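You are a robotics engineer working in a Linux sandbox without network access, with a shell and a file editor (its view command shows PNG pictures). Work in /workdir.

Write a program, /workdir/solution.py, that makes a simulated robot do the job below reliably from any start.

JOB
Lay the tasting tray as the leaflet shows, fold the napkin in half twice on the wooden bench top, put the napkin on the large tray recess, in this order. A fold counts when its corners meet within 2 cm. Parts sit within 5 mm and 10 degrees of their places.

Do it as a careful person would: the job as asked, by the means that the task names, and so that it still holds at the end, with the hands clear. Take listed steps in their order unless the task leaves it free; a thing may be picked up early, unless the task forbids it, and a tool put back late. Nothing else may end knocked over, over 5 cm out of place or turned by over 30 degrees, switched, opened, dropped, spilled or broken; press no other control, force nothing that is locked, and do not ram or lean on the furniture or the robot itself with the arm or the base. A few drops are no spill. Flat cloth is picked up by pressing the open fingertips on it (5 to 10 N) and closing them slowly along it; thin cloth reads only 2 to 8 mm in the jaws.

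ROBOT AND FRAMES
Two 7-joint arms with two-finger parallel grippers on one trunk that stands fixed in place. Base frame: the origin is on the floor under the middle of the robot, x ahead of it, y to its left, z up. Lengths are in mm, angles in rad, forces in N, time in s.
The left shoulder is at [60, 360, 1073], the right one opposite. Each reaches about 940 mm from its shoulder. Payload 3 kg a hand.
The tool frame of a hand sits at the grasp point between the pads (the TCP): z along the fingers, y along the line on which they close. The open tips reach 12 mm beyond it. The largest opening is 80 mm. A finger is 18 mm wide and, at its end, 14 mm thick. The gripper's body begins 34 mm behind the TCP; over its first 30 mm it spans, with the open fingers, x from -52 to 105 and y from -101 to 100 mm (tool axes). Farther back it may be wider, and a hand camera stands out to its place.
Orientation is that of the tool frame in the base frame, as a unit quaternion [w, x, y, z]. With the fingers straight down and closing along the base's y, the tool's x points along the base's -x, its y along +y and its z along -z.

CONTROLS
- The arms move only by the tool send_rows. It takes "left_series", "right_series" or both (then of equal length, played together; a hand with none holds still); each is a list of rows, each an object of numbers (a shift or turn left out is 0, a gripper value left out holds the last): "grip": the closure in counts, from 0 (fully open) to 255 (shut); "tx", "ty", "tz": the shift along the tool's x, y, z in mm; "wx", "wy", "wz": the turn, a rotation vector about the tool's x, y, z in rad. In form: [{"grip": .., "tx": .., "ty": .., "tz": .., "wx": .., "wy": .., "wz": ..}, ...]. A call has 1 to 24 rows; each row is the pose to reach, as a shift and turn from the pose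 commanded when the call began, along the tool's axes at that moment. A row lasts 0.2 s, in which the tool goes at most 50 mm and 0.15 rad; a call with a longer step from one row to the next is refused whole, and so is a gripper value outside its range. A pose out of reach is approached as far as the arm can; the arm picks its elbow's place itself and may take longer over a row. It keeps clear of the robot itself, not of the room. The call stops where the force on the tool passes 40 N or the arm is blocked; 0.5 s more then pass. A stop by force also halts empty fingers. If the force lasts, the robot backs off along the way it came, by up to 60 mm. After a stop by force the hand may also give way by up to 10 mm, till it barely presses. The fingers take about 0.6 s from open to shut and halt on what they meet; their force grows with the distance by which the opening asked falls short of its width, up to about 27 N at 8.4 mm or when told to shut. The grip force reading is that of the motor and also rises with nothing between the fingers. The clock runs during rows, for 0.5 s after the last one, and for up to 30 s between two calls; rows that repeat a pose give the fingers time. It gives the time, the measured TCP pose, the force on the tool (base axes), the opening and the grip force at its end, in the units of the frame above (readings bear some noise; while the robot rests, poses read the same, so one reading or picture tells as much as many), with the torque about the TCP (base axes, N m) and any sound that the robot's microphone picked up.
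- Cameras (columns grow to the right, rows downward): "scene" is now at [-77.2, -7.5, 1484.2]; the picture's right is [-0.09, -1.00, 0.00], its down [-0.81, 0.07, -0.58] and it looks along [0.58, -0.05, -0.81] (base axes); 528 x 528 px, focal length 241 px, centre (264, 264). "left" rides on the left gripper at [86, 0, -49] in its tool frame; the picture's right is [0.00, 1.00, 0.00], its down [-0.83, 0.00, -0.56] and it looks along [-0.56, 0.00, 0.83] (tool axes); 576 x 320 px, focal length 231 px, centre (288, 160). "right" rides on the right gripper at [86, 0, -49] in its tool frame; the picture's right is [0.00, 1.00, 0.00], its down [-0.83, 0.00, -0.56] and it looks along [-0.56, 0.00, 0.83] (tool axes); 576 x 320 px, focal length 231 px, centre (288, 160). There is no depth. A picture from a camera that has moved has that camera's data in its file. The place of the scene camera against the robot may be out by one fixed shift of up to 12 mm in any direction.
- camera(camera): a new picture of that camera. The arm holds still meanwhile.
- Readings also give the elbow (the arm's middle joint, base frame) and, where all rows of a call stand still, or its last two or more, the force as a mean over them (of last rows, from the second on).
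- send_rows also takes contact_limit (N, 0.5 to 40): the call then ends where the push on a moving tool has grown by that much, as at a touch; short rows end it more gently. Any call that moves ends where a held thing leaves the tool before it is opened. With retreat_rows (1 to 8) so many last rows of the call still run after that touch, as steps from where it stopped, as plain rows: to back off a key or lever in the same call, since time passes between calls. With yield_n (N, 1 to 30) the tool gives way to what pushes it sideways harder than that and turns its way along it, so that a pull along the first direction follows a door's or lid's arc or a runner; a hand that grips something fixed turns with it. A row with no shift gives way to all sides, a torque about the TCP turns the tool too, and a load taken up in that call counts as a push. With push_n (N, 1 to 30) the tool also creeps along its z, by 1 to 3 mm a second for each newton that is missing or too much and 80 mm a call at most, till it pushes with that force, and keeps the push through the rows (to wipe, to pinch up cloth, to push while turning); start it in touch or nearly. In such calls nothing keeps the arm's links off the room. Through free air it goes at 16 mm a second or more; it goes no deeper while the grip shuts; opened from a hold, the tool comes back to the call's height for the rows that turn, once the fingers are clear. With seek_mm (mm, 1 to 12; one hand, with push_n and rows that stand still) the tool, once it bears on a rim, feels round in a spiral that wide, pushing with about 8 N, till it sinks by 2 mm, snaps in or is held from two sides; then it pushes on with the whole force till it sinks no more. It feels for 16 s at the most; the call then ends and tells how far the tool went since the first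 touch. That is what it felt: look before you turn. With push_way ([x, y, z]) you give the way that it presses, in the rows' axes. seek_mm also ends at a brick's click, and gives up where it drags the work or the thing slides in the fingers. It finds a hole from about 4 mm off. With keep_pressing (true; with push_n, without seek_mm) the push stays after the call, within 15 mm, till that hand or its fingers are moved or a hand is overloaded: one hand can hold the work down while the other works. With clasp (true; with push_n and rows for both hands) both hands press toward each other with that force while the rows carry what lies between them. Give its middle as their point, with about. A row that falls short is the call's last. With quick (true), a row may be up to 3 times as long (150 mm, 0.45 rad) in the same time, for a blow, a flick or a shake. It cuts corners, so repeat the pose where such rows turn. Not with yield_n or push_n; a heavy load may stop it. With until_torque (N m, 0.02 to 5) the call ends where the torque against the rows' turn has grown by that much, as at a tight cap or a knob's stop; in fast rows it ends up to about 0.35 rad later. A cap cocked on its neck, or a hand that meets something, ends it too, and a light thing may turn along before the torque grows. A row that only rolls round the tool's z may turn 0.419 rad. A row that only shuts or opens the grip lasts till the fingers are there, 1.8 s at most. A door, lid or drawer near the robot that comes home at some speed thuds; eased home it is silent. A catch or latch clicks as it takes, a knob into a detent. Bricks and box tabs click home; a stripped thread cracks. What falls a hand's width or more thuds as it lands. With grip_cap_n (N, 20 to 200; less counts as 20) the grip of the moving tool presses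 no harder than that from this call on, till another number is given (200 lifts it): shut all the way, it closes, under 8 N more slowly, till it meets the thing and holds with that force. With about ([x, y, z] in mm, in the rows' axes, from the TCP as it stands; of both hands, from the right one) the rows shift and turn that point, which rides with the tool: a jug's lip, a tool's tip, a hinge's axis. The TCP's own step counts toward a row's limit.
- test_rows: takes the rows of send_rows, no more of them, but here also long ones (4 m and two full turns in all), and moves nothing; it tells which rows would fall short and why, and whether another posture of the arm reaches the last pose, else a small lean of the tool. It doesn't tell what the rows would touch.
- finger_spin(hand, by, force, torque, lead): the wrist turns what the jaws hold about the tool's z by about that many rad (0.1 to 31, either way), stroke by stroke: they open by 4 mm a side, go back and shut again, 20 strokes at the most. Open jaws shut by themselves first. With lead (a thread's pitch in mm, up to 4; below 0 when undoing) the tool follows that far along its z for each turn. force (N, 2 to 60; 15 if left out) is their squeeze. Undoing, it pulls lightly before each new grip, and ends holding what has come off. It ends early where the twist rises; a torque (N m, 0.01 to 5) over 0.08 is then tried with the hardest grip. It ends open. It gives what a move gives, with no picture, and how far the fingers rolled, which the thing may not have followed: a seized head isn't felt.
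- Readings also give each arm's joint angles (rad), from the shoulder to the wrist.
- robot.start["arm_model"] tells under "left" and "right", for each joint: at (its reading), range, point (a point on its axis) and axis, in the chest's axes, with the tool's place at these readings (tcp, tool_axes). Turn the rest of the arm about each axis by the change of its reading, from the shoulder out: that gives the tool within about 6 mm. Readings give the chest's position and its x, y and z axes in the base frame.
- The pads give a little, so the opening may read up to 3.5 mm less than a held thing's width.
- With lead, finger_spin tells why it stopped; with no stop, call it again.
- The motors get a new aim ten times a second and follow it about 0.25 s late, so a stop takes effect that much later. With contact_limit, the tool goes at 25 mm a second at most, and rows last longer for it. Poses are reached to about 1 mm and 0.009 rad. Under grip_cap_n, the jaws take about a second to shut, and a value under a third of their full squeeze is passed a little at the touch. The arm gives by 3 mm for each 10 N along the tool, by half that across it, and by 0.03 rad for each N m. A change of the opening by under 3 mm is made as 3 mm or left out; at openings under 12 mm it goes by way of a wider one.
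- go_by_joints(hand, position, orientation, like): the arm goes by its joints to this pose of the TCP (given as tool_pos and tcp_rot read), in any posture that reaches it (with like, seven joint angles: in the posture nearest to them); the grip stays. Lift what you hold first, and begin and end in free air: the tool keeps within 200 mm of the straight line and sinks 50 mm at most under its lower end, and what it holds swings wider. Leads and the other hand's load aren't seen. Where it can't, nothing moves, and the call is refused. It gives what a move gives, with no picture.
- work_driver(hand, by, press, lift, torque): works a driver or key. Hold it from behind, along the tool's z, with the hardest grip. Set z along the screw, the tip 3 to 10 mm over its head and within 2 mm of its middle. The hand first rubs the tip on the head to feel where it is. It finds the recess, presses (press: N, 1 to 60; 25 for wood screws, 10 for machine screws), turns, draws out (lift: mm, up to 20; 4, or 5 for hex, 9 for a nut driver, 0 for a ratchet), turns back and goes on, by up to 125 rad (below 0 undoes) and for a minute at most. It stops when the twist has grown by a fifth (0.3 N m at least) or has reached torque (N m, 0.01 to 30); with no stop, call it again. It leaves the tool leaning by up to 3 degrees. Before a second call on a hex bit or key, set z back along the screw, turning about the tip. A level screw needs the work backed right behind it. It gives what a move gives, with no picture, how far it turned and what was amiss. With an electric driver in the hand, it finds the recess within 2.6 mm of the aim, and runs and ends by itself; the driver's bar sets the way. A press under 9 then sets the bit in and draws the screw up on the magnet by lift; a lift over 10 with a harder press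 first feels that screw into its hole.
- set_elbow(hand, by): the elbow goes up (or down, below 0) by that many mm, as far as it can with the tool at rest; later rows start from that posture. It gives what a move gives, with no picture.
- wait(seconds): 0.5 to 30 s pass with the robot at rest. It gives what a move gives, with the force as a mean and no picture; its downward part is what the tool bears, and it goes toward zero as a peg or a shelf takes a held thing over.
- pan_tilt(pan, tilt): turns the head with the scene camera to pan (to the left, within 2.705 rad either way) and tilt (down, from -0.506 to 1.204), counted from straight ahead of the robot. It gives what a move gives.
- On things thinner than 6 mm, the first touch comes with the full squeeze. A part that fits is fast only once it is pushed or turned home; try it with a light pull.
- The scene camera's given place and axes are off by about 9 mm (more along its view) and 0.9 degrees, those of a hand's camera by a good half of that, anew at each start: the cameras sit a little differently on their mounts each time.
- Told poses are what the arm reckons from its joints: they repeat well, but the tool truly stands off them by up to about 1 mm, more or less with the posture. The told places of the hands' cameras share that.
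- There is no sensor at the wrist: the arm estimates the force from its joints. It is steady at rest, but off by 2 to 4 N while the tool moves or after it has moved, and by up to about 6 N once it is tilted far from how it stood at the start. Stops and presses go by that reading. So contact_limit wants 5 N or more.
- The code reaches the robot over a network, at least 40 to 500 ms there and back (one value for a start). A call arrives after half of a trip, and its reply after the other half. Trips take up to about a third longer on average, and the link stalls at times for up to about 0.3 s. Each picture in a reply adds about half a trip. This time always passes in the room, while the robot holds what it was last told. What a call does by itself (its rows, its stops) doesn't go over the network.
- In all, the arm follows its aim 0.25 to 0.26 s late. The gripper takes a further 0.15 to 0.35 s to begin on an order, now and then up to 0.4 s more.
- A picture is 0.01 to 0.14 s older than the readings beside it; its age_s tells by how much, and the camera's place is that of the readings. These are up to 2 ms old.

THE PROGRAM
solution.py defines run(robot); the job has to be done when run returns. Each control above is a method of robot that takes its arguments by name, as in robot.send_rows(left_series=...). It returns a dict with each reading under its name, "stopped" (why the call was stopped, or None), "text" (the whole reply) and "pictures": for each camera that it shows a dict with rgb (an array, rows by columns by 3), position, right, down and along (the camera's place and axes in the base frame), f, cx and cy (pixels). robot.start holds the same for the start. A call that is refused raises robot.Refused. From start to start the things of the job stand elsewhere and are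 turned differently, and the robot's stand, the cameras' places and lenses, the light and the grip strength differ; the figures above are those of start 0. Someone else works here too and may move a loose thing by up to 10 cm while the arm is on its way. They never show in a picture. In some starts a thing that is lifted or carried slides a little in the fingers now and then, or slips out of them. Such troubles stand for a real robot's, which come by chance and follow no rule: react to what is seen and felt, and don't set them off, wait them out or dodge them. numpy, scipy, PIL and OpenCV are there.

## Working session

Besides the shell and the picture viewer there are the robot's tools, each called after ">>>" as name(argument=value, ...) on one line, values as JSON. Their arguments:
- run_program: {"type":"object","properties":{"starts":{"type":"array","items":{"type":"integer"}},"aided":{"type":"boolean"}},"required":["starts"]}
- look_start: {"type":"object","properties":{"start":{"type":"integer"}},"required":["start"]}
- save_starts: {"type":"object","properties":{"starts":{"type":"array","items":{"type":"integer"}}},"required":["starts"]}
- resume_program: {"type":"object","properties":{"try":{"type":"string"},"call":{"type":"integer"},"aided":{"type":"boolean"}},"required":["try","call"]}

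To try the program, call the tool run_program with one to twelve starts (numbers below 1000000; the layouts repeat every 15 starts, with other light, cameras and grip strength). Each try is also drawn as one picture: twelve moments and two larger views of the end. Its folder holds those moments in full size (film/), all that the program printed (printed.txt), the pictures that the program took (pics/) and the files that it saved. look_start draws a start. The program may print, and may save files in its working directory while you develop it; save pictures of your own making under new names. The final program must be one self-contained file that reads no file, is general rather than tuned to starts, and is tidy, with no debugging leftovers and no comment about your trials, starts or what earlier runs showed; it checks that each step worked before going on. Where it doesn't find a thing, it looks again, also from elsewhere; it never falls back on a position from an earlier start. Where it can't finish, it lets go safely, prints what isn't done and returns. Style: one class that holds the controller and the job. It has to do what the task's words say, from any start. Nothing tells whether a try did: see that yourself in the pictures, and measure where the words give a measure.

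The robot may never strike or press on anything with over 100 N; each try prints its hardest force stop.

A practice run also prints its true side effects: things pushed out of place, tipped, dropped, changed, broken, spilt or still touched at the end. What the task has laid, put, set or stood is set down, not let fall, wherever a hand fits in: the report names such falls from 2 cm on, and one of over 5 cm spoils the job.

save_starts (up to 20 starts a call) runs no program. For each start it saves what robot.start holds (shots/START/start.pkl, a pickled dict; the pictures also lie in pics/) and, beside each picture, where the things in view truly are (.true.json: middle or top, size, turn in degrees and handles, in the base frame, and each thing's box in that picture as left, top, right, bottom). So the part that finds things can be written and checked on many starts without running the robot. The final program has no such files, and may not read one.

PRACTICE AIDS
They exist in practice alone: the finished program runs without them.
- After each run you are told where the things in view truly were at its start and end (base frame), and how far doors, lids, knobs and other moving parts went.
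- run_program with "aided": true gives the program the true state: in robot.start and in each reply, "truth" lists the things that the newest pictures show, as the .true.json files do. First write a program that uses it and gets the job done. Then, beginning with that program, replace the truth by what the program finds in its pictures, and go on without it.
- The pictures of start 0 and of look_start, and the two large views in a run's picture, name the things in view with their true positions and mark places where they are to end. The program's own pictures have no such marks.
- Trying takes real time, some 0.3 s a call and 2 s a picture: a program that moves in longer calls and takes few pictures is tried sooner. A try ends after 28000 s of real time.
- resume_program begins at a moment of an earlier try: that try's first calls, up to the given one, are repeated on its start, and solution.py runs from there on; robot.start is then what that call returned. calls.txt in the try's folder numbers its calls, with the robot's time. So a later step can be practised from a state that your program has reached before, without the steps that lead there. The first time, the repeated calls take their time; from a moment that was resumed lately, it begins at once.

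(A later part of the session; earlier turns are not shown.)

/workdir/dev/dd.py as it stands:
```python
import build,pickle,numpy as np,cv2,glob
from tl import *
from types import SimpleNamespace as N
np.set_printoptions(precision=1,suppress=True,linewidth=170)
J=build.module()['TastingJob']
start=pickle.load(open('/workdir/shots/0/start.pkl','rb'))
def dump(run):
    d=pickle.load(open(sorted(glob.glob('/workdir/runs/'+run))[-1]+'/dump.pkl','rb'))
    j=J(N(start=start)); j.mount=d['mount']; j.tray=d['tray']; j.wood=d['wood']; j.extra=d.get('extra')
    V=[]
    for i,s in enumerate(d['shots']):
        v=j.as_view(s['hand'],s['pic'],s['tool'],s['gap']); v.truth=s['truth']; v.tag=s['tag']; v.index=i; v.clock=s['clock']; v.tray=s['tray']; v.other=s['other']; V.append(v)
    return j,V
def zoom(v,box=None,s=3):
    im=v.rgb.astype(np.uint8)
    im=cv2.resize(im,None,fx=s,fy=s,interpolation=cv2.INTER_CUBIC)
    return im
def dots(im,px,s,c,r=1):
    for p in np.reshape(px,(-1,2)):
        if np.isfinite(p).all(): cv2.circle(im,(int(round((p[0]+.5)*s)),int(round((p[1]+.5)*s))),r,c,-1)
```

```bash
cd /workdir/dev; cat p7_fold.py
```

```text
    # ------------------------------------------------------------------ spreading the napkin

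    SIDE = 300.0
    # The napkin is drawn out aslant, as the right hand reaches only the near right of the free bench.
    LANE_YAW = -35.0

    def find_lane(self, view):
        """Chooses the stretch of bare bench on which the napkin is drawn out and folded."""
        cell = 2.0
        cells = self.grid(self.tray[:2] + [-400, 60], self.tray[:2] + [220, 860], cell, self.bench + 2)
        pixels = self.project(view, cells)
        seen = self.sample(view.clear, pixels) > 0.99
        rosy, cool, light = np.moveaxis(self.sample(self.tones(view), pixels), -1, 0)
        napkin = ndimage.binary_opening(self.sample(self.likeness(view, "napkin"), pixels) > 0.3, iterations=3)
        napkin = ndimage.binary_dilation(ndimage.binary_fill_holes(napkin), iterations=14)
        rough = np.abs(light - ndimage.median_filter(light, 15)) > 0.2
        taken = ((np.abs(rosy) > 0.07) | (np.abs(cool) > 0.13) | rough) & seen & ~napkin
        taken = self.ring_mean(taken.astype(np.float32), 0, 4) > 0.15
        taken |= (np.abs(self.to_tray(cells)[..., :2]) < self.TRAY_HALF).all(-1) | (np.cumsum(seen, 0) == 0)
        crowding = np.clip(1 - ndimage.distance_transform_edt(~taken) * cell / 25, 0, 1).astype(np.float32)
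        patch = self.grid((-250, -250), (251, 251), cell, 0.0) @ self.turn("z", self.LANE_YAW)
        needed = (np.abs(patch[..., 0] - 72) < 84) & (np.abs(patch[..., 1]) < self.SIDE / 2)
        cost = cv2.filter2D(crowding, -1, needed.astype(np.float32), borderType=cv2.BORDER_REPLICATE)
        far_right = cells[..., :2] + self.turn("z", self.LANE_YAW)[:2, :2] @ [self.SIDE / 2, -self.SIDE / 2]
        stretch = np.linalg.norm(far_right - self.forward("right", self.joints("right"))[2][1, :2], axis=-1)
        cost += 0.5 * cells[..., 0] + 0.3 * cells[..., 1] + 8 * np.maximum(stretch - 790, 0)
        row, column = np.unravel_index(np.argmin(cost), cost.shape)
        self.lane = Record(origin=cells[row, column, :2], yaw=self.LANE_YAW)
        beyond = np.flatnonzero(taken[:row, column - 70:column + 10].mean(1) > 0.8)
        self.brink = Record(origin=np.array([cells[beyond.max(initial=0), 0, 0], self.lane.origin[1] - 100]), yaw=0.0)

    def spot(self, lane, along, across=0.0):
        """A point of a lane: along the way that the napkin is drawn out, and to the left of it."""
        return lane.origin + along * self.level(lane.yaw) + across * self.level(lane.yaw + 90)

    def along(self, lane, stations, span, across=0.0, step=14.0, **options):
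        """Takes both hands through stations (along, height) of a lane, a span apart."""
        self.lead_pair([(self.spot(lane, along, across), height) for along, height in stations], lane.yaw, span,
                       step=step, **options)

    def survey_napkin(self):
        """The napkin's whole outline, seen from above with both hands out of the way."""
        self.take_turn("left")
        self.set_gap("left", 80)
        places = [self.from_tray((x, y, 0)) for x, y in ((-55, 430), (-120, 500), (-20, 260), (-150, 250))]
        outline = None
        while places:
            view = self.look_at("left", self.over_bench(places.pop(0), 0), 380, 0, -15, (0, 10, 20))
            if view is None:
                continue
            if self.lane is None:
                self.find_lane(view)
            last, outline = outline, self.napkin_outline(view) or outline
            if outline and (outline.sure.mean() > 0.97 or last):
                break
            if outline:
                places.insert(0, outline.points.mean(0) + [30, 0])
        if outline is None:
            raise self.Trouble("the napkin is not in sight")
        return outline

    def rim_hold(self, outline):
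        """A place within the left hand's reach on the rim, a hand's width from one of the corners:
        best on a straight edge beside a square corner."""
        holds = []
        for corner, side in itertools.product(self.corners(outline), (-1, 1)):
            flaws = (self.crookedness(outline, corner.index + 8 * side, corner.index + 105 * side)
                     + abs(corner.opening - 90) / 6 + min(corner.blunt, 12) / 2 + 20 * (not corner.sure))
            holds.append((flaws, self.corner_at(outline, (corner.index + 80 * side) % len(outline.points), (2, 20))))
        for _, hold in sorted(holds, key=lambda entry: entry[0]):
            if self.pinching_pose("left", hold.tip + self.PINCH_DEPTH * hold.inward,
                                  self.heading(hold.inward) + np.array([0, 180]), 44):
                return hold
        return self.farthest_corner(outline, [-1, 0])

    def take_two_corners(self, outline):
        """Gets two neighbouring corners into the hands. Hung from its rim, the napkin has a corner lowest; hung
        from the rim and that corner, it has a neighbour of it lowest, which is drawn onto the bench and pinched."""
        if not self.pinch_rim("left", self.rim_hold(outline)):
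            raise self.Trouble("the pinch at the napkin's rim caught nothing")
        yaw = float(np.clip(self.yaw_of("left"), -170, 70))
        self.lift_clear("left")
        self.lead(25, left=[((outline.points.mean(0) + self.spot(self.lane, 70)) / 2, 360, yaw),
                            (self.spot(self.brink, 90, -30), 570, yaw)])
        self.call("wait", seconds=1.5)
        self.catch_tip()
        length, stances = self.span(), ((-yaw, 0), (90, 30))
        self.along(self.brink, [(70, 340)], length - 60, 10, step=20, stances=((-yaw, 0), (80, 75)))
        self.along(self.brink, [(60, 340)], length - 40, 10, stances=stances)
        span = self.stretch(length + 50)
        self.call("wait", seconds=1.0)
        self.along(self.brink, [(-55, 330), (-55, 130), (60, 110)], span, 20, step=18, stances=stances)
        self.lead_pair([(self.spot(self.brink, 265, 10), 110)], -8, span - 5, stances, step=14)
        self.lead(left=[(self.spot(self.brink, 290, min(span / 2 - 30, 130)), 40, yaw)])
        self.release("left")
        self.take_corner("left", self.spot(self.brink, 95, 20), 0, (0, -25))

    # ------------------------------------------------------------------ folding the napkin

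    LONG_SPAN = SIDE - 28
    SHORT_SPAN = SIDE / 2 - 28

    def draw_out(self, span):
        """Lets the napkin hang from both hands and lays its lower half on the lane."""
        self.along(self.lane, [(-50, 320)], span, step=18)
        self.call("wait", seconds=1.0)
        self.along(self.lane, [(-25, 298), (85, 240), (190, 155), (170, 130)], span)

    def lay_loosely(self, span):
        """Lays the held edge on the lower half, well short of the edge that trailed."""
        self.along(self.lane, [(195, 105), (140, 65), (95, 22)], span)
        self.release(*self.HANDS)

    def spread(self, outline):
        """Opens the napkin and lays it on the lane so that one whole edge lies free."""
        self.take_two_corners(outline)
        self.lift_clear(*self.HANDS)
        self.along(self.lane, [(50, 240), (0, 330)], 222, step=18)
        span = self.stretch(self.SIDE + 10)
        self.draw_out(span)
        self.lay_loosely(span)

    def near_edge(self, outline):
        """The left and right corner of a whole edge of the napkin that lies straight across the lane, or None."""
        left, right = (self.farthest_corner(outline, self.level(self.LANE_YAW + 180 - 45 * side)) for side in (1, -1))
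        length = (right.index - left.index) % len(outline.points)
        whole = (left.sure and right.sure and self.SIDE - 45 < np.linalg.norm(left.tip - right.tip) < self.SIDE + 20
                 and abs(self.wrap(self.heading(left.tip - right.tip) - 90 - self.LANE_YAW)) < 25
                 and np.linalg.norm((left.tip + right.tip) / 2 - self.lane.origin) < 90)
        return (left, right) if whole and self.crookedness(outline, left.index, left.index + length) < 25 else None

    def put_napkin_down(self):
        """Draws the napkin onto the bench, however it is held, and takes the hands off it."""
        holder = next((hand for hand in self.HANDS if self.has_cloth(hand)), None)
        self.release(*(hand for hand in self.HANDS if hand != holder))
        if holder:
            self.take_turn(holder)
            here, yaw = self.pose(holder)[0], float(np.clip(self.yaw_of(holder), -120, 120))
            far = 290 if holder == "left" else 220
            stations = [(here, max(here[2] - self.bench, 300)), (self.spot(self.brink, 10, 20), 440),
                        (self.spot(self.brink, 40, 20), 300), (self.spot(self.brink, far, 20), 110),
                        (self.spot(self.brink, far, 20), 40)]
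            self.follow({holder: [self.reaching(holder, self.over_bench(point, height), yaw) for point, height in stations]},
                        step=22)
            self.release(holder)

    def trailing_corners(self, lane, watchers):
        """The left and right corner that lie on the bench below the hands, as these hands' cameras see them."""
        outlines = {hand: self.napkin_outline(self.shoot(hand)) for hand in set(watchers)}
        if not all(outlines.values()):
            raise self.Trouble("the napkin is not in sight")
        return [self.farthest_corner(outlines[hand], -self.level(lane.yaw - 45 * side))
                for hand, side in zip(watchers, (1, -1))]

    def onto(self, corner, yaw, heights=(40, 19)):
        """The stations that bring a held corner down on one that lies on the bench."""
        return [(corner.tip + (self.PINCH_DEPTH - 1) * self.level(yaw), height, yaw) for height in heights]

    def first_fold(self, edge):
        """Hangs the napkin from the corners of its free edge and, if all four corners are open, folds it over
        on the lane. Else lays it with the other edge free. Tells whether it is folded."""
        yaws = [self.LANE_YAW - 45, self.LANE_YAW + 45]
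        nears = [corner.tip + 25 * corner.inward for corner in edge]
        corners = [self.see_corner(*entry) for entry in zip(self.HANDS, nears, yaws)]
        corners = [self.take_corner(hand, near, yaw, (0,), corner)
                   for hand, near, yaw, corner in zip(self.HANDS, nears, yaws, corners)]
        clean = all(corner.clean and self.gap(hand) < 3.3 for hand, corner in zip(self.HANDS, corners))
        span = min(self.span() - 4, self.LONG_SPAN)
        self.lift_clear(*self.HANDS)
        self.along(self.lane, [(50, 260)], span, step=18)
        self.draw_out(span)
        if clean:
            self.along(self.lane, [(75, 75)], span)
            corners = self.trailing_corners(self.lane, self.HANDS)
            if all(corner.clean for corner in corners):
                self.lead(8, **{hand: self.onto(corner, yaw) for hand, corner, yaw in zip(self.HANDS, corners, yaws)})
                self.release(*self.HANDS)
                return True
            self.along(self.lane, [(170, 130)], span)
        self.lay_loosely(span)
        return False

    def second_fold(self, strip):
        """Hangs the once folded napkin from its right end, draws its lower half over the bench's front edge and folds
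        it over. The hands are close together here, so one of them always leans out of the other one's way."""
        yaw = self.LANE_YAW + self.wrap(strip.yaw - 90 - self.LANE_YAW, 180)
        near, far = (strip.middle + 50 * side * self.level(yaw) - 125 * self.level(yaw + 90) for side in (-1, 1))
        crease = self.see_corner("right", far, yaw + 135)
        self.park("right")
        self.take_corner("left", near, yaw + 45, (0,))
        self.lead(12, left=[(self.pose("left")[0][:2] + 14 * self.level(yaw + 30), 55, yaw - 8, 35)])
        self.take_corner("right", far, yaw + 135, (0, -12, -25), crease)
        self.lift_clear("right", height=70)
        span, stances = self.SHORT_SPAN, ((52, 6), (90, 42))
        self.lead_pair([(self.spot(self.lane, 70, -50), 220)], self.LANE_YAW + 60, span, ((90, 30), (80, 20)))
        self.along(self.brink, [(110, 330), (-40, 330)], span, step=18, stances=stances)
        self.call("wait", seconds=1.0)
        self.along(self.brink, [(-40, 150), (60, 125), (205, 135), (180, 125), (115, 95)], span, stances=stances)
        corners = self.trailing_corners(self.brink, ["left", "left"])
        if not all(corner.sure for corner in corners):
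            raise self.Trouble("the lower corners are not in sight")
        yaw = self.heading(corners[0].tip - corners[1].tip) - 90
        left, right = (self.onto(corner, yaw + turn, (45, 21)) for corner, turn in zip(corners, (-45, 45)))
        aside = (right[0][0] + 10 * self.level(yaw + 60), 65, yaw + 90, 45)
        self.lead(8, left=left, right=[aside, aside])
        self.release("left")
        self.park("left")
        self.lead(8, right=right)
        self.release("right")

    def carry_napkin(self, square):
        """Draws the folded napkin by its closed corner over the tray's rim into the recess."""
        yaw = self.wrap(square.yaw, 90) + 135
        self.take_turn("right")
        self.take_corner("right", square.middle - 70 * self.level(yaw), yaw, (180, 168, 157, 146))
        middle, way = self.from_tray((*self.HOLLOWS["napkin"][:2], 0))[:2], self.level(self.tray[3] - 45)
        goal = middle + (self.SIDE / 8 ** 0.5 - self.PINCH_DEPTH) * way
        turn = self.tray[3] - 80
        self.lead(8, right=[(self.pose("right")[0][:2] - 10 * self.level(yaw), 48, self.yaw_of("right")),
                            (goal - 140 * way, 48, turn), (goal - 20 * way, 42, turn), (goal, 30, turn)])
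        self.release("right")

    def is_folded(self, outline, long):
        shape = self.rectangle(outline)
        return -12 < shape.long - long < 28 and -12 < shape.short - self.SIDE / 2 < 20 and shape.fill > 0.85

    def do_napkin(self):
        folds = 0
        for _ in range(self.ROUNDS):
            try:
                outline = self.survey_napkin()
                if folds == 2 and self.is_folded(outline, self.SIDE / 2):
                    self.carry_napkin(self.rectangle(outline))
                    return
                if folds == 1 and self.is_folded(outline, self.SIDE):
                    self.second_fold(self.rectangle(outline))
                    folds = 2
                    continue
                folds, edge = 0, self.near_edge(outline)
                if edge:
                    folds = int(self.first_fold(edge))
                else:
                    self.spread(outline)
            except self.Trouble as trouble:
                self.note(trouble)
                folds = 0
                self.put_napkin_down()
        raise self.Trouble("the napkin could not be folded")

    ROUNDS = 5
```

```bash
cd /workdir/dev; cat sv.py; cat rv.py; cat e_cloth.py; cat e_log.py; cat e_q.py; ls ../runs | tail -12
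```

```text
import sys,glob
from dd import *
# sv.py RUNPREFIX cols scale tag... : top views (ortho) with true corners, of the pictures whose tag holds one of the words
def top(j,v,s=1.0,box=None):
    x0,x1,y0,y1=box or (530,950,j.tray[1]+170,j.tray[1]+650)
    xs=x1-(np.arange(int((x1-x0)*s))+.5)/s; ys=y1-(np.arange(int((y1-y0)*s))+.5)/s
    X=np.stack(np.broadcast_arrays(xs[:,None],ys[None,:],j.bench+2),-1)
    im=j.sample(v.rgb,j.project(v,X)); im=np.clip(im*(200/np.percentile(v.rgb[...,0],85)),0,255).astype(np.uint8)
    P=lambda p:(int((y1-p[1])*s),int((x1-p[0])*s))
    for t in v.truth:
        if t['name']=='napkin':
            for k,c in enumerate(t['own_corners']):
                col=(255,0,0) if c[2]<760 else (255,255,0)
                cv2.circle(im,P(c),3,col,1); cv2.putText(im,'%d'%k,P(np.array(c)+[3,-3,0]),0,0.45,col)
    return im
if __name__=='__main__':
    ims=[];lab=[]
    for d in sorted(glob.glob('/workdir/runs/'+sys.argv[1]+'*'),key=lambda s:int(s.split('start')[-1].split('_')[0])):
        name=d.split('/')[-1]; j,V=dump(name)
        for v in V:
            if any(k in v.tag or k==str(v.index) for k in sys.argv[4:]):
                ims.append(top(j,v,float(sys.argv[3]))); lab.append('%s %d t%.0f %s %s'%(name[9:],v.index,v.clock,v.hand[0],v.tag[:18]))
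    sheet(ims,int(sys.argv[2]),'/tmp/a.png',lab,1); print(len(ims))
import sys
from dd import *
# rv.py RUN cols scale idx...: raw pictures with true corners
j,V=dump(sys.argv[1]); s=float(sys.argv[3]); ims=[];lab=[]
if len(sys.argv)==4:
    print([(v.index,int(v.clock),v.hand[0],v.tag.split('/')[0][:8]) for v in V if 'napkin' in v.tag or 'corner' in v.tag or 'pinch' in v.tag or 'lowest' in v.tag or 'fold' in v.tag]); sys.exit()
for i in sys.argv[4:]:
    v=V[int(i)]; im=np.clip(zoom(v,s=s)*(200/np.percentile(v.rgb[...,0],85)),0,255).astype(np.uint8)
    for t in v.truth:
        if t['name']=='napkin':
            for k,p in enumerate(j.project(v,np.array(t['own_corners'],float))):
                q=tuple(int(x) for x in np.clip((p+.5)*s,-999,9999)); cv2.circle(im,q,3,(255,0,0),1); cv2.putText(im,str(k),(q[0]+3,q[1]-3),0,0.5,(255,255,0))
    ims.append(im); lab.append('%d t%.0f %s'%(v.index,v.clock,v.tag[:20]))
sheet(ims,int(sys.argv[2]),'/tmp/a.png',lab,1)


class Cl(Dev):
    show_napkin = False
    def note(self, t): self.log('NOTE', t)
    def mark(self, *a):
        self.log('MARK', *a)
    def own(self):
        nap = [t for t in getattr(self, 'last_truth', []) if t['name'] == 'napkin']
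        return np.array(nap[0]['own_corners'], float) if nap else None
    def held_corner(self, hand):
        C = self.own()
        if C is None: return ''
        d = np.linalg.norm(C - self.pose(hand)[0], axis=1); k = np.argsort(d)
        return 'c%d@%.0f c%d@%.0f' % (k[0], d[k[0]], k[1], d[k[1]])
    def snap(self, tag):
        o = self.robot.camera(camera='scene')
        self.more = getattr(self, 'more', {}); self.scenes = getattr(self, 'scenes', [])
        self.scenes.append((tag, self.state['clock'], o['pictures']['scene'], o.get('truth', [])))
        if any(t['name'] == 'napkin' for t in o.get('truth', [])): self.last_truth = o['truth']
        self.extra = self.scenes
    def pinch(self, hand, point, yaws, gap, **k):
        ok = super().pinch(hand, point, yaws, gap, **k)
        p, R = self.pose(hand)
        self.shoot(hand)
        self.log('pinch', hand[0], ok, p.round(), 'y%.0f p%.0f' % (self.yaw_of(hand), np.degrees(np.arcsin(-R[2, 0]))), 'gap', self.gap(hand), self.held_corner(hand))
        return ok
    def farthest_corner(self, o, way):
        c = super().farthest_corner(o, way); C = self.own()
        t = '' if C is None else 'c%d@%.0f' % (np.argmin(np.linalg.norm(C[:, :2] - c.tip, axis=1)), np.linalg.norm(C[:, :2] - c.tip, axis=1).min())
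        self.log('corner', c.tip.round(), '%.0f open %.0f blunt %.0f' % (self.heading(c.inward), c.opening, c.blunt), c.sure, c.clean, t); return c
    def hanging_shape(self):
        S = super().hanging_shape(); C = self.own(); p = S[S[:, 2] < S[:, 2].min() + 4].mean(0); top = self.pose('left')[0]
        self.log('hangs', (p - top).round(), '' if C is None else (C[np.argsort(C[:, 2])[:2]] - p).round().tolist()); return S
    def catch_tip(self):
        super().catch_tip(); self.shoot('right')
        self.log('caught', self.gap('right'), 'y%.0f' % self.yaw_of('right'), self.held_corner('right'))
    def stretch(self, most):
        a = self.span(); s = super().stretch(most); self.log('stretch %.0f -> %.0f of %.0f' % (a, s, most)); return s
    def find_lane(self, view):
        super().find_lane(view); self.log('lane', self.lane.origin, self.brink.origin); self.more = dict(getattr(self, 'more', {}), lane=self.lane.origin, brink=self.brink.origin)
    def call(self, control, **a):
        if 'contact_limit' in a and self.lane is not None:
            return TastingJob.call(self, control, **a)
        ok = super().call(control, **a)
        if control == 'wait' and self.lane is not None:
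            self.snap('hang'); self.log('hung', *[(h[0], self.gap(h), self.held_corner(h)) for h in self.HANDS if self.has_cloth(h)])
        return ok
    def report(self, tag):
        C = self.own()
        if C is not None: self.log('MARK', tag, 'd01 d12 d23 d30', np.linalg.norm(C - np.roll(C, -1, 0), axis=1).round(), 'diag', np.linalg.norm(C - np.roll(C, 2, 0), axis=1)[:2].round())
    def lane_xy(self, d): return (np.asarray(d)[..., :2] @ self.turn('z', self.LANE_YAW)[:2, :2]).round()
    def is_folded(self, o, long):
        r = self.rectangle(o); ok = super().is_folded(o, long); C = self.own(); t = ''
        if C is not None:
            pairs = sorted(itertools.combinations(range(4), 2), key=lambda p: np.linalg.norm(C[p[0]] - C[p[1]]))[:2 if long > 200 else 6]
            t = [(p, round(float(np.linalg.norm(C[p[0]] - C[p[1]])))) for p in pairs], self.lane_xy(C[:, :2] - self.lane.origin).tolist(), (C[:, 2] - 740).tolist()
        self.log('MARK folded', long, ok, '%.0fx%.0f fill %.2f' % (r.long, r.short, r.fill), t); return ok
    def final(self):
        self.take_turn('left'); self.set_gap('left', 80)
        v = self.look_at('left', self.from_tray((0, 102, 0)), 330, 0, 0, (0, 10, 20, 30))
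        t = [t for t in v.truth if t['name'] == 'napkin']
        if t: self.log('MARK final', (self.to_tray(t[0]['centre']) - [0, 102.3, 0]).round(), (self.to_tray(t[0]['own_corners']) - [0, 102.3, 0]).round().tolist())
    def take_two_corners(self, *a):
        self.log('STEP take_two_corners'); return super().take_two_corners(*a)
    def first_fold(self, *a):
        self.log('STEP first_fold'); return super().first_fold(*a)
    def second_fold(self, *a):
        self.log('STEP second_fold'); return super().second_fold(*a)
    def carry_napkin(self, *a):
        self.log('STEP carry_napkin'); return super().carry_napkin(*a)
    def lay_loosely(self, *a):
        self.log('STEP lay_loosely'); return super().lay_loosely(*a)


import pickle, traceback, time, os
np.set_printoptions(precision=1, suppress=True, linewidth=170)
class Dev(TastingJob):
    out = None
    def log(self, *a):
        if Dev.out is None: Dev.out = open('log.txt', 'w')
        print('%.0f' % self.state['clock'], *a, file=Dev.out, flush=True)
    def shoot(self, hand):
        o = self.robot.camera(camera=hand)
        v = self.as_view(hand, o['pictures'][hand], self.pose(hand), self.gap(hand))
        v.truth = o.get('truth', [])
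        self.last_truth = v.truth
        self.shots = getattr(self, 'shots', [])
        import inspect
        tag = '/'.join(f.function for f in inspect.stack()[1:5] if f.function not in ('look_at', 'wrapped', 'run', '<listcomp>', '<module>', '_run_code', '_run_module_as_main'))
        v.index = len(self.shots)
        self.shots.append(dict(hand=hand, pic=o['pictures'][hand], tool=v.tool, gap=v.gap, truth=v.truth, tag=tag, clock=self.state['clock'],
                               tray=None if self.tray is None else self.tray.copy(), other=self.pose('left' if hand == 'right' else 'right')))
        nap = [t for t in v.truth if t['name'] == 'napkin']
        if nap and getattr(self, 'show_napkin', False): self.log('   shot', v.index, hand, tag, np.array(nap[0]['own_corners']).astype(int).tolist(), nap[0]['lies_open'])
        return v
    def call(self, control, **a):
        ok = super().call(control, **a)
        if not ok: self.log('  STOP', self.state['stopped'][:70].replace('the force on the tool','F').replace('stopped in ','').replace('changed by as much as','chg'), 'z', [(round(float(self.pose(h)[0][2]),1), self.state[h+'_force']) for h in self.HANDS if h+'_series' in a])
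        extra = [x for x in self.state['text'].split('\n') if not x.startswith(('left', 'right', 'chest', 'head', 'clock', 'stopped'))]
        extra = [x for x in extra if x.strip() and 'stops so far' not in x and 'picture' not in x]
        if extra: self.log('  TEXT', str(extra)[:160])
        return ok
    def truth_of(self, part):
        key = {'cake': 'petit', 'fork': 'fork', 'card': 'card'}[part.kind]
        c = part.place + (27 * part.rot[:, 0] if part.kind == 'fork' else -4.4 * part.rot[:, 2] if part.kind == 'card' else 0)
        T = [t for t in self.last_truth if key in t['name']]
        if not T: return ''
        t = min(T, key=lambda t: np.linalg.norm(t['centre'] - c))
        return 'err %s yaw %.0f tilt %s/%.0f' % (c - t['centre'], self.wrap(self.heading(part.rot[:, 0]) - t['yaw'] - 90, 90), t['tilt'], np.degrees(np.arccos(min(1, part.rot[2, 2]))))
    def inspect(self, slot):
        p = super().inspect(slot); self.log('inspect', slot, p.place, '%.2f' % p.support, self.truth_of(p)); return p
    def search_for(self, slot):
        self.log('search', slot); super().search_for(slot)
    def pick(self, slot, hand, plan):
        ok = super().pick(slot, hand, plan)
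        self.log('pick', slot, hand, ok, 'cost %.1f' % plan.cost, plan.hold[0], 'pitch %.0f' % np.degrees(np.arcsin(plan.hold[1][2, 0])), 'lean', plan.lean, 'gap', self.gap(hand), self.state[hand + '_grasp_force']); return ok
    def put_down(self, slot, hand, plan, relay):
        h = plan.hold[0].copy()
        try: r = super().put_down(slot, hand, plan, relay)
        except self.Trouble as e: self.log('TROUBLE', e); raise
        if np.abs(h - plan.hold[0]).max() > 1: self.log('  HOLD changed', slot, h, plan.hold[0])
        return r
    def route(self, slot, hand, hold, place, rot):
        t = time.process_time(); w = super().route(slot, hand, hold, place, rot)
        top = max(p[2] for p, _ in w) - self.bench - hold[0][2] - self.STANCE[self.loose[slot].kind]
        self.log('  route', slot, len(w), 'top %.0f' % top, 'HIGH' if top > 45 else '', 'cpu %.1f' % (time.process_time() - t)); return w
    def carry(self, slot, hand, hold, place, rot):
        try: super().carry(slot, hand, hold, place, rot)
        finally:
            if 'truth' in self.robot.start:
                self.shoot(hand); self.log('  carried', slot, self.gap(hand), self.truth_of(self.held_part(hand, self.loose[slot], hold)))
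    def set_gap(self, hand, gap, rows=1, **k):
        if gap == 14 and 'truth' in self.robot.start:
            self.shoot(hand); t=[t for t in self.last_truth if 'card' in t['name']]
            if t: self.log('  card before release', self.to_tray(t[0]['centre']), t[0]['tilt'], self.to_tray(self.pose(hand)[0]))
        return super().set_gap(hand, gap, rows, **k)
    def follow(self, paths, **k):
        ok = super().follow(paths, **k)
        if not ok and not self.state['stopped']: self.log('  SHORT', {h: (self.pose(h)[0], p[-1][0], self.joints(h)) for h, p in paths.items()})
        return ok
    def measure_seated(self, slot, views):
        part, ok = super().measure_seated(slot, views)
        self.log('seated', slot, ok, part.place - self.seat(slot).place, '%.2f' % part.support, self.truth_of(part)); return part, ok
    def dump(self):
        pickle.dump(dict(shots=getattr(self, 'shots', []), mount=self.mount, tray=self.tray, wood=self.wood, laid=self.laid, extra=getattr(self, 'extra', None), model=self.model, more=getattr(self, 'more', {})), open('dump.pkl', 'wb'))


def run(robot):
    j = Cl(robot)
    try:
        for view in j.calibrate():
            j.note_parts(view)
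        for slot in j.CAKES + ("card",):
            if slot not in j.loose: j.search_for(slot)
        for slot in j.CAKES + ("card",):
            if j.to_tray(j.loose[slot].place)[1] > 225: j.lay(slot)
        j.log('LAID')
        j.do_napkin()
        j.final()
    except Exception:
        j.log(traceback.format_exc())
    j.dump()
026_start3
026_start5
026_start7
026_start9
027_start1
027_start11
027_start14
027_start2
027_start4
027_start5
027_start7
027_start9
```

```bash
cd /workdir/dev; cat p0_head.py p1_motion.py
```

```text
"""Lays the tasting tray, spreads and folds the napkin, and puts it in the large recess.

Lengths are in mm and angles in degrees, in the robot's base frame unless said otherwise.
"""
import itertools
from types import SimpleNamespace as Record

import cv2
import numpy as np
from scipy import ndimage
from scipy.optimize import least_squares
from scipy.spatial import cKDTree
from scipy.spatial.transform import Rotation


class TastingJob:
    """The controller of both arms, what the cameras find, and the steps of the job."""

    class Trouble(Exception):
        """A step did not go as planned."""

    HANDS = ("left", "right")
    UP = np.array([0.0, 0.0, 1.0])
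    CAMERA_IN_TOOL = np.array([86.0, 0.0, -49.0])
    TIP = 12.0
    EASY_POSTURE = np.array([0.0, 0.2, 0.0, 1.9, 0.0, 1.1, 0.0])

    def __init__(self, robot):
        self.robot = robot
        self.state = robot.start
        self.model = robot.start["arm_model"]
        self.mount = {hand: np.zeros(6) for hand in self.HANDS}
        self.wood = {}
        self.tray = None
        self.loose = {}
        self.laid = {}
        self.lane = None
        self.brink = None

    # ------------------------------------------------------------------ geometry

    @staticmethod
    def turn(axis, degrees):
        """The rotation matrix about an axis, given as a letter or a vector."""
        axis = np.eye(3)["xyz".index(axis)] if isinstance(axis, str) else np.asarray(axis, float)
        return cv2.Rodrigues(axis / np.linalg.norm(axis) * np.radians(degrees))[0]

    @classmethod
    def facing(cls, yaw=0.0, pitch=0.0, roll=0.0):
        """A tool orientation. At zero the fingers point down and the camera is on the robot's side;
        pitch swings the fingers away from the camera, roll swings them along the closing line."""
        return cls.turn("z", yaw) @ cls.turn("y", -pitch) @ cls.turn("x", roll) @ np.diag([-1.0, 1.0, -1.0])

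    @staticmethod
    def unit(vector):
        vector = np.asarray(vector, float)
        return vector / np.maximum(np.linalg.norm(vector, axis=-1, keepdims=True), 1e-9)

    @staticmethod
    def wrap(degrees, period=360.0):
        return (degrees + period / 2) % period - period / 2

    @staticmethod
    def heading(vector):
        return float(np.degrees(np.arctan2(vector[1], vector[0])))

    # ------------------------------------------------------------------ kinematics

    def forward(self, hand, angles):
        """The tool's pose at these joint angles, and a point and the axis of each joint."""
        arm = self.model[hand]
        rot, shift = np.eye(3), np.array(self.state["chest position"], float)
        points, axes = np.zeros((7, 3)), np.zeros((7, 3))
        for i in range(7):
            point, axis = np.array(arm["point"][i]), np.array(arm["axis"][i])
            points[i], axes[i] = rot @ point + shift, rot @ axis
            rot = rot @ cv2.Rodrigues(axis * (angles[i] - arm["at"][i]))[0]
            shift = points[i] - rot @ point
        return rot @ np.array(arm["tcp"]) + shift, rot @ np.array(arm["tool_axes"]).T, points, axes

    def posture(self, hand, place, rot, seed=None):
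        """Joint angles with the elbow up that reach a pose well inside the limits, or None."""
        low, high = np.array(self.model[hand]["range"]).T + np.array([[0.1], [-0.1]])
        low[3] = 0.62
        if seed is None:
            starts = [np.r_[self.EASY_POSTURE[:6], wrist] for wrist in np.linspace(low[6], high[6], 7)[1::2]]
            starts.sort(key=lambda q: -np.trace(self.forward(hand, q)[1].T @ rot))
        else:
            starts = [np.array(seed, float)]
        pull = np.array([0.0, 0.0, 1.0, 0.0, 0.5, 0.0, 0.0])
        for angles in starts[:2]:
            for step in range(60):
                here, frame, points, axes = self.forward(hand, angles)
                error = np.r_[(place - here) / 300, cv2.Rodrigues(rot @ frame.T)[0].ravel()]
                if step > 12 and np.linalg.norm(error) < 0.002:
                    return angles
                jacobian = np.r_[np.cross(axes, here - points).T / 300, axes.T]
                stuck = ((angles <= low) | (angles >= high)) & ((jacobian.T @ error > 0) == (angles >= high))
                jacobian[:, stuck] = 0
                inverse = jacobian.T @ np.linalg.inv(jacobian @ jacobian.T + 0.002 * np.eye(6))
                change = inverse @ error
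                if step < 12:
                    change -= 0.3 * (np.eye(7) - inverse @ jacobian) @ (pull * angles)
                angles = np.clip(angles + change * min(1.0, 0.5 / (np.abs(change).max() + 1e-9)), low, high)
        return None

    # ------------------------------------------------------------------ moving

    def pose(self, hand):
        w, x, y, z = self.state[hand + "_tcp_rot"]
        return np.array(self.state[hand + "_tool_pos"], float), Rotation.from_quat([x, y, z, w]).as_matrix()

    def gap(self, hand):
        return float(self.state[hand + "_finger_gap"])

    def joints(self, hand):
        return np.array(self.state[hand + "_joint angles"], float)

    def call(self, control, **arguments):
        """Runs a control, keeps its readings and tells whether it ran to its end."""
        self.state = getattr(self.robot, control)(**arguments)
        return not self.state["stopped"]

    @staticmethod
    def counts(gap):
        return float(np.clip(255 * (1 - gap / 80), 0, 255))

    def follow(self, paths, step=38.0, swing=0.12, **options):
        """Takes one or both hands through lists of poses, in step with each other, and tells whether they
        got to the end. A pose is (place, orientation) or (place, orientation, finger gap)."""
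        trail = {hand: [] for hand in paths}
        last = {hand: self.pose(hand) for hand in paths}
        for poses in zip(*paths.values()):
            legs = {hand: (np.asarray(pose[0], float) - last[hand][0],
                           Rotation.from_matrix(last[hand][1].T @ pose[1]).as_rotvec())
                    for hand, pose in zip(paths, poses)}
            count = 1 + int(max(max(np.linalg.norm(d) / step, np.linalg.norm(w) / swing) for d, w in legs.values()))
            for hand, pose in zip(paths, poses):
                (place, rot), (shift, spin) = last[hand], legs[hand]
                trail[hand] += [(place + shift * t, rot @ cv2.Rodrigues(spin * t)[0], *pose[2:])
                                for t in np.arange(1, count + 1) / count]
                last[hand] = (np.asarray(pose[0], float), pose[1])
        total = len(next(iter(trail.values())))
        for batch in np.array_split(np.arange(total), -(-total // 22)):
            series = {}
            for hand in paths:
                place, rot = self.pose(hand)
                rows = []
                for index in batch:
                    there, frame, *gap = trail[hand][index]
                    values = np.r_[rot.T @ (there - place), Rotation.from_matrix(rot.T @ frame).as_rotvec()]
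                    rows.append(dict(zip(("tx", "ty", "tz", "wx", "wy", "wz"), values.tolist())))
                    if gap:
                        rows[-1]["grip"] = self.counts(gap[0])
                series[hand + "_series"] = rows
            if not self.call("send_rows", **series, **options):
                return False
            for hand in paths:
                (place, rot), (there, frame, *_) = self.pose(hand), trail[hand][batch[-1]]
                if np.linalg.norm(there - place) > 10 or Rotation.from_matrix(rot.T @ frame).magnitude() > 0.1:
                    return False
        return True

    def line(self, hand, place, rot=None, **options):
        """A straight move; tells whether it ran to its end."""
        return self.follow({hand: [(place, self.pose(hand)[1] if rot is None else rot)]}, **options)

    def settle(self, hand, place, rot, within=0.5):
        """Takes out what is left of the error after a move."""
        for _ in range(3):
            here, frame = self.pose(hand)
            if np.linalg.norm(place - here) < within and Rotation.from_matrix(frame.T @ rot).magnitude() < 0.007:
                return
            self.line(hand, place, rot, step=10)

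    def set_gap(self, hand, gap, rows=1, **options):
        gaps = np.linspace(self.gap(hand), gap, rows + 1)[1:]
        return self.call("send_rows", **{hand + "_series": [{"grip": self.counts(g)} for g in gaps]}, **options)

    def jump(self, hand, place, rot):
        """A move by the joints through free air, into the posture with the elbow up."""
        place = np.asarray(place, float)
        angles = self.posture(hand, place, rot)
        if angles is None:
            return False
        x, y, z, w = Rotation.from_matrix(rot).as_quat().tolist()
        try:
            return self.call("go_by_joints", hand=hand, position=place.tolist(), orientation=[w, x, y, z],
                             like=angles.tolist())
        except self.robot.Refused:
            return False

    def hand_boxes(self, gap):
        """The fingers, body and camera as boxes (low corner, high corner) in the tool's frame."""
        boxes = [((-52, -101, -140), (45, 101, -34)), ((0, -32, -140), (106, 32, -34))]
        for top, end, thick in ((-6, self.TIP, 14), (-12, -6, 18), (-18, -12, 22), (-34, -18, 30)):
            boxes += [((-10, gap / 2, top), (10, gap / 2 + thick, end)), ((-10, -gap / 2 - thick, top), (10, -gap / 2, end))]
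        return np.array(boxes, float)

    def hand_depth(self, rot, gap=80.0, boxes=slice(None)):
        """How far the lowest point of the hand lies below the TCP."""
        low, high = np.moveaxis(self.hand_boxes(gap)[boxes], 1, 0)
        return float(np.maximum(-low * rot[2], -high * rot[2]).sum(1).max())

    def clearance(self, place, rot, gap, points):
        """The least distance from the hand to any of the points; below zero where one is inside it."""
        if len(points) == 0:
            return np.inf
        low, high = np.moveaxis(self.hand_boxes(gap), 1, 0)
        local = ((points - place) @ rot)[:, None]
        outside = np.maximum(low - local, local - high)
        return float((np.linalg.norm(np.maximum(outside, 0), axis=-1) + np.minimum(outside.max(-1), 0)).min())

    def travel(self, hand, place, rot):
        """Takes an empty hand to a pose, passing above all that stands on the bench."""
        place = np.asarray(place, float)
        if self.posture(hand, place, rot) is None:
            return False
        here, frame = self.pose(hand)
        ceiling = (self.bench if self.tray is not None else place[2] - 300) + 85
        floor = ceiling + max(self.hand_depth(rot), self.hand_depth(frame))
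        spin = self.posture(hand, place, rot, self.joints(hand))
        near = (spin is not None and np.linalg.norm(place - here) < 250 and abs(self.joints(hand)[2]) < 0.7
                and np.abs(spin - self.joints(hand)).max() < 1.2)
        floor += 0 if near else 35
        above = [np.r_[point[:2], max(point[2], floor)] for point in (here, place)]
        if near:
            return self.follow({hand: [(above[0], frame), (above[1], rot), (place, rot)]})
        if here[2] < floor - 1:
            self.line(hand, above[0], frame)
        if not self.jump(hand, above[1], rot):
            return False
        return above[1][2] < place[2] + 1 or self.line(hand, place, rot)

    def park(self, hand):
        """Takes a hand out of the other one's way."""
        home = np.array([430.0, 450.0 if hand == "left" else -450.0, 1030.0])
        if np.linalg.norm(self.pose(hand)[0] - home) > 20 and not self.travel(hand, home, self.facing()):
            self.follow({hand: [(np.r_[self.pose(hand)[0][:2], home[2]], self.pose(hand)[1]), (home, self.facing())]})

    def take_turn(self, hand):
        self.park("right" if hand == "left" else "left")
```

```bash
cd /workdir/dev; python3 sv.py 027 8 0.5 survey
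```

```text
40
```

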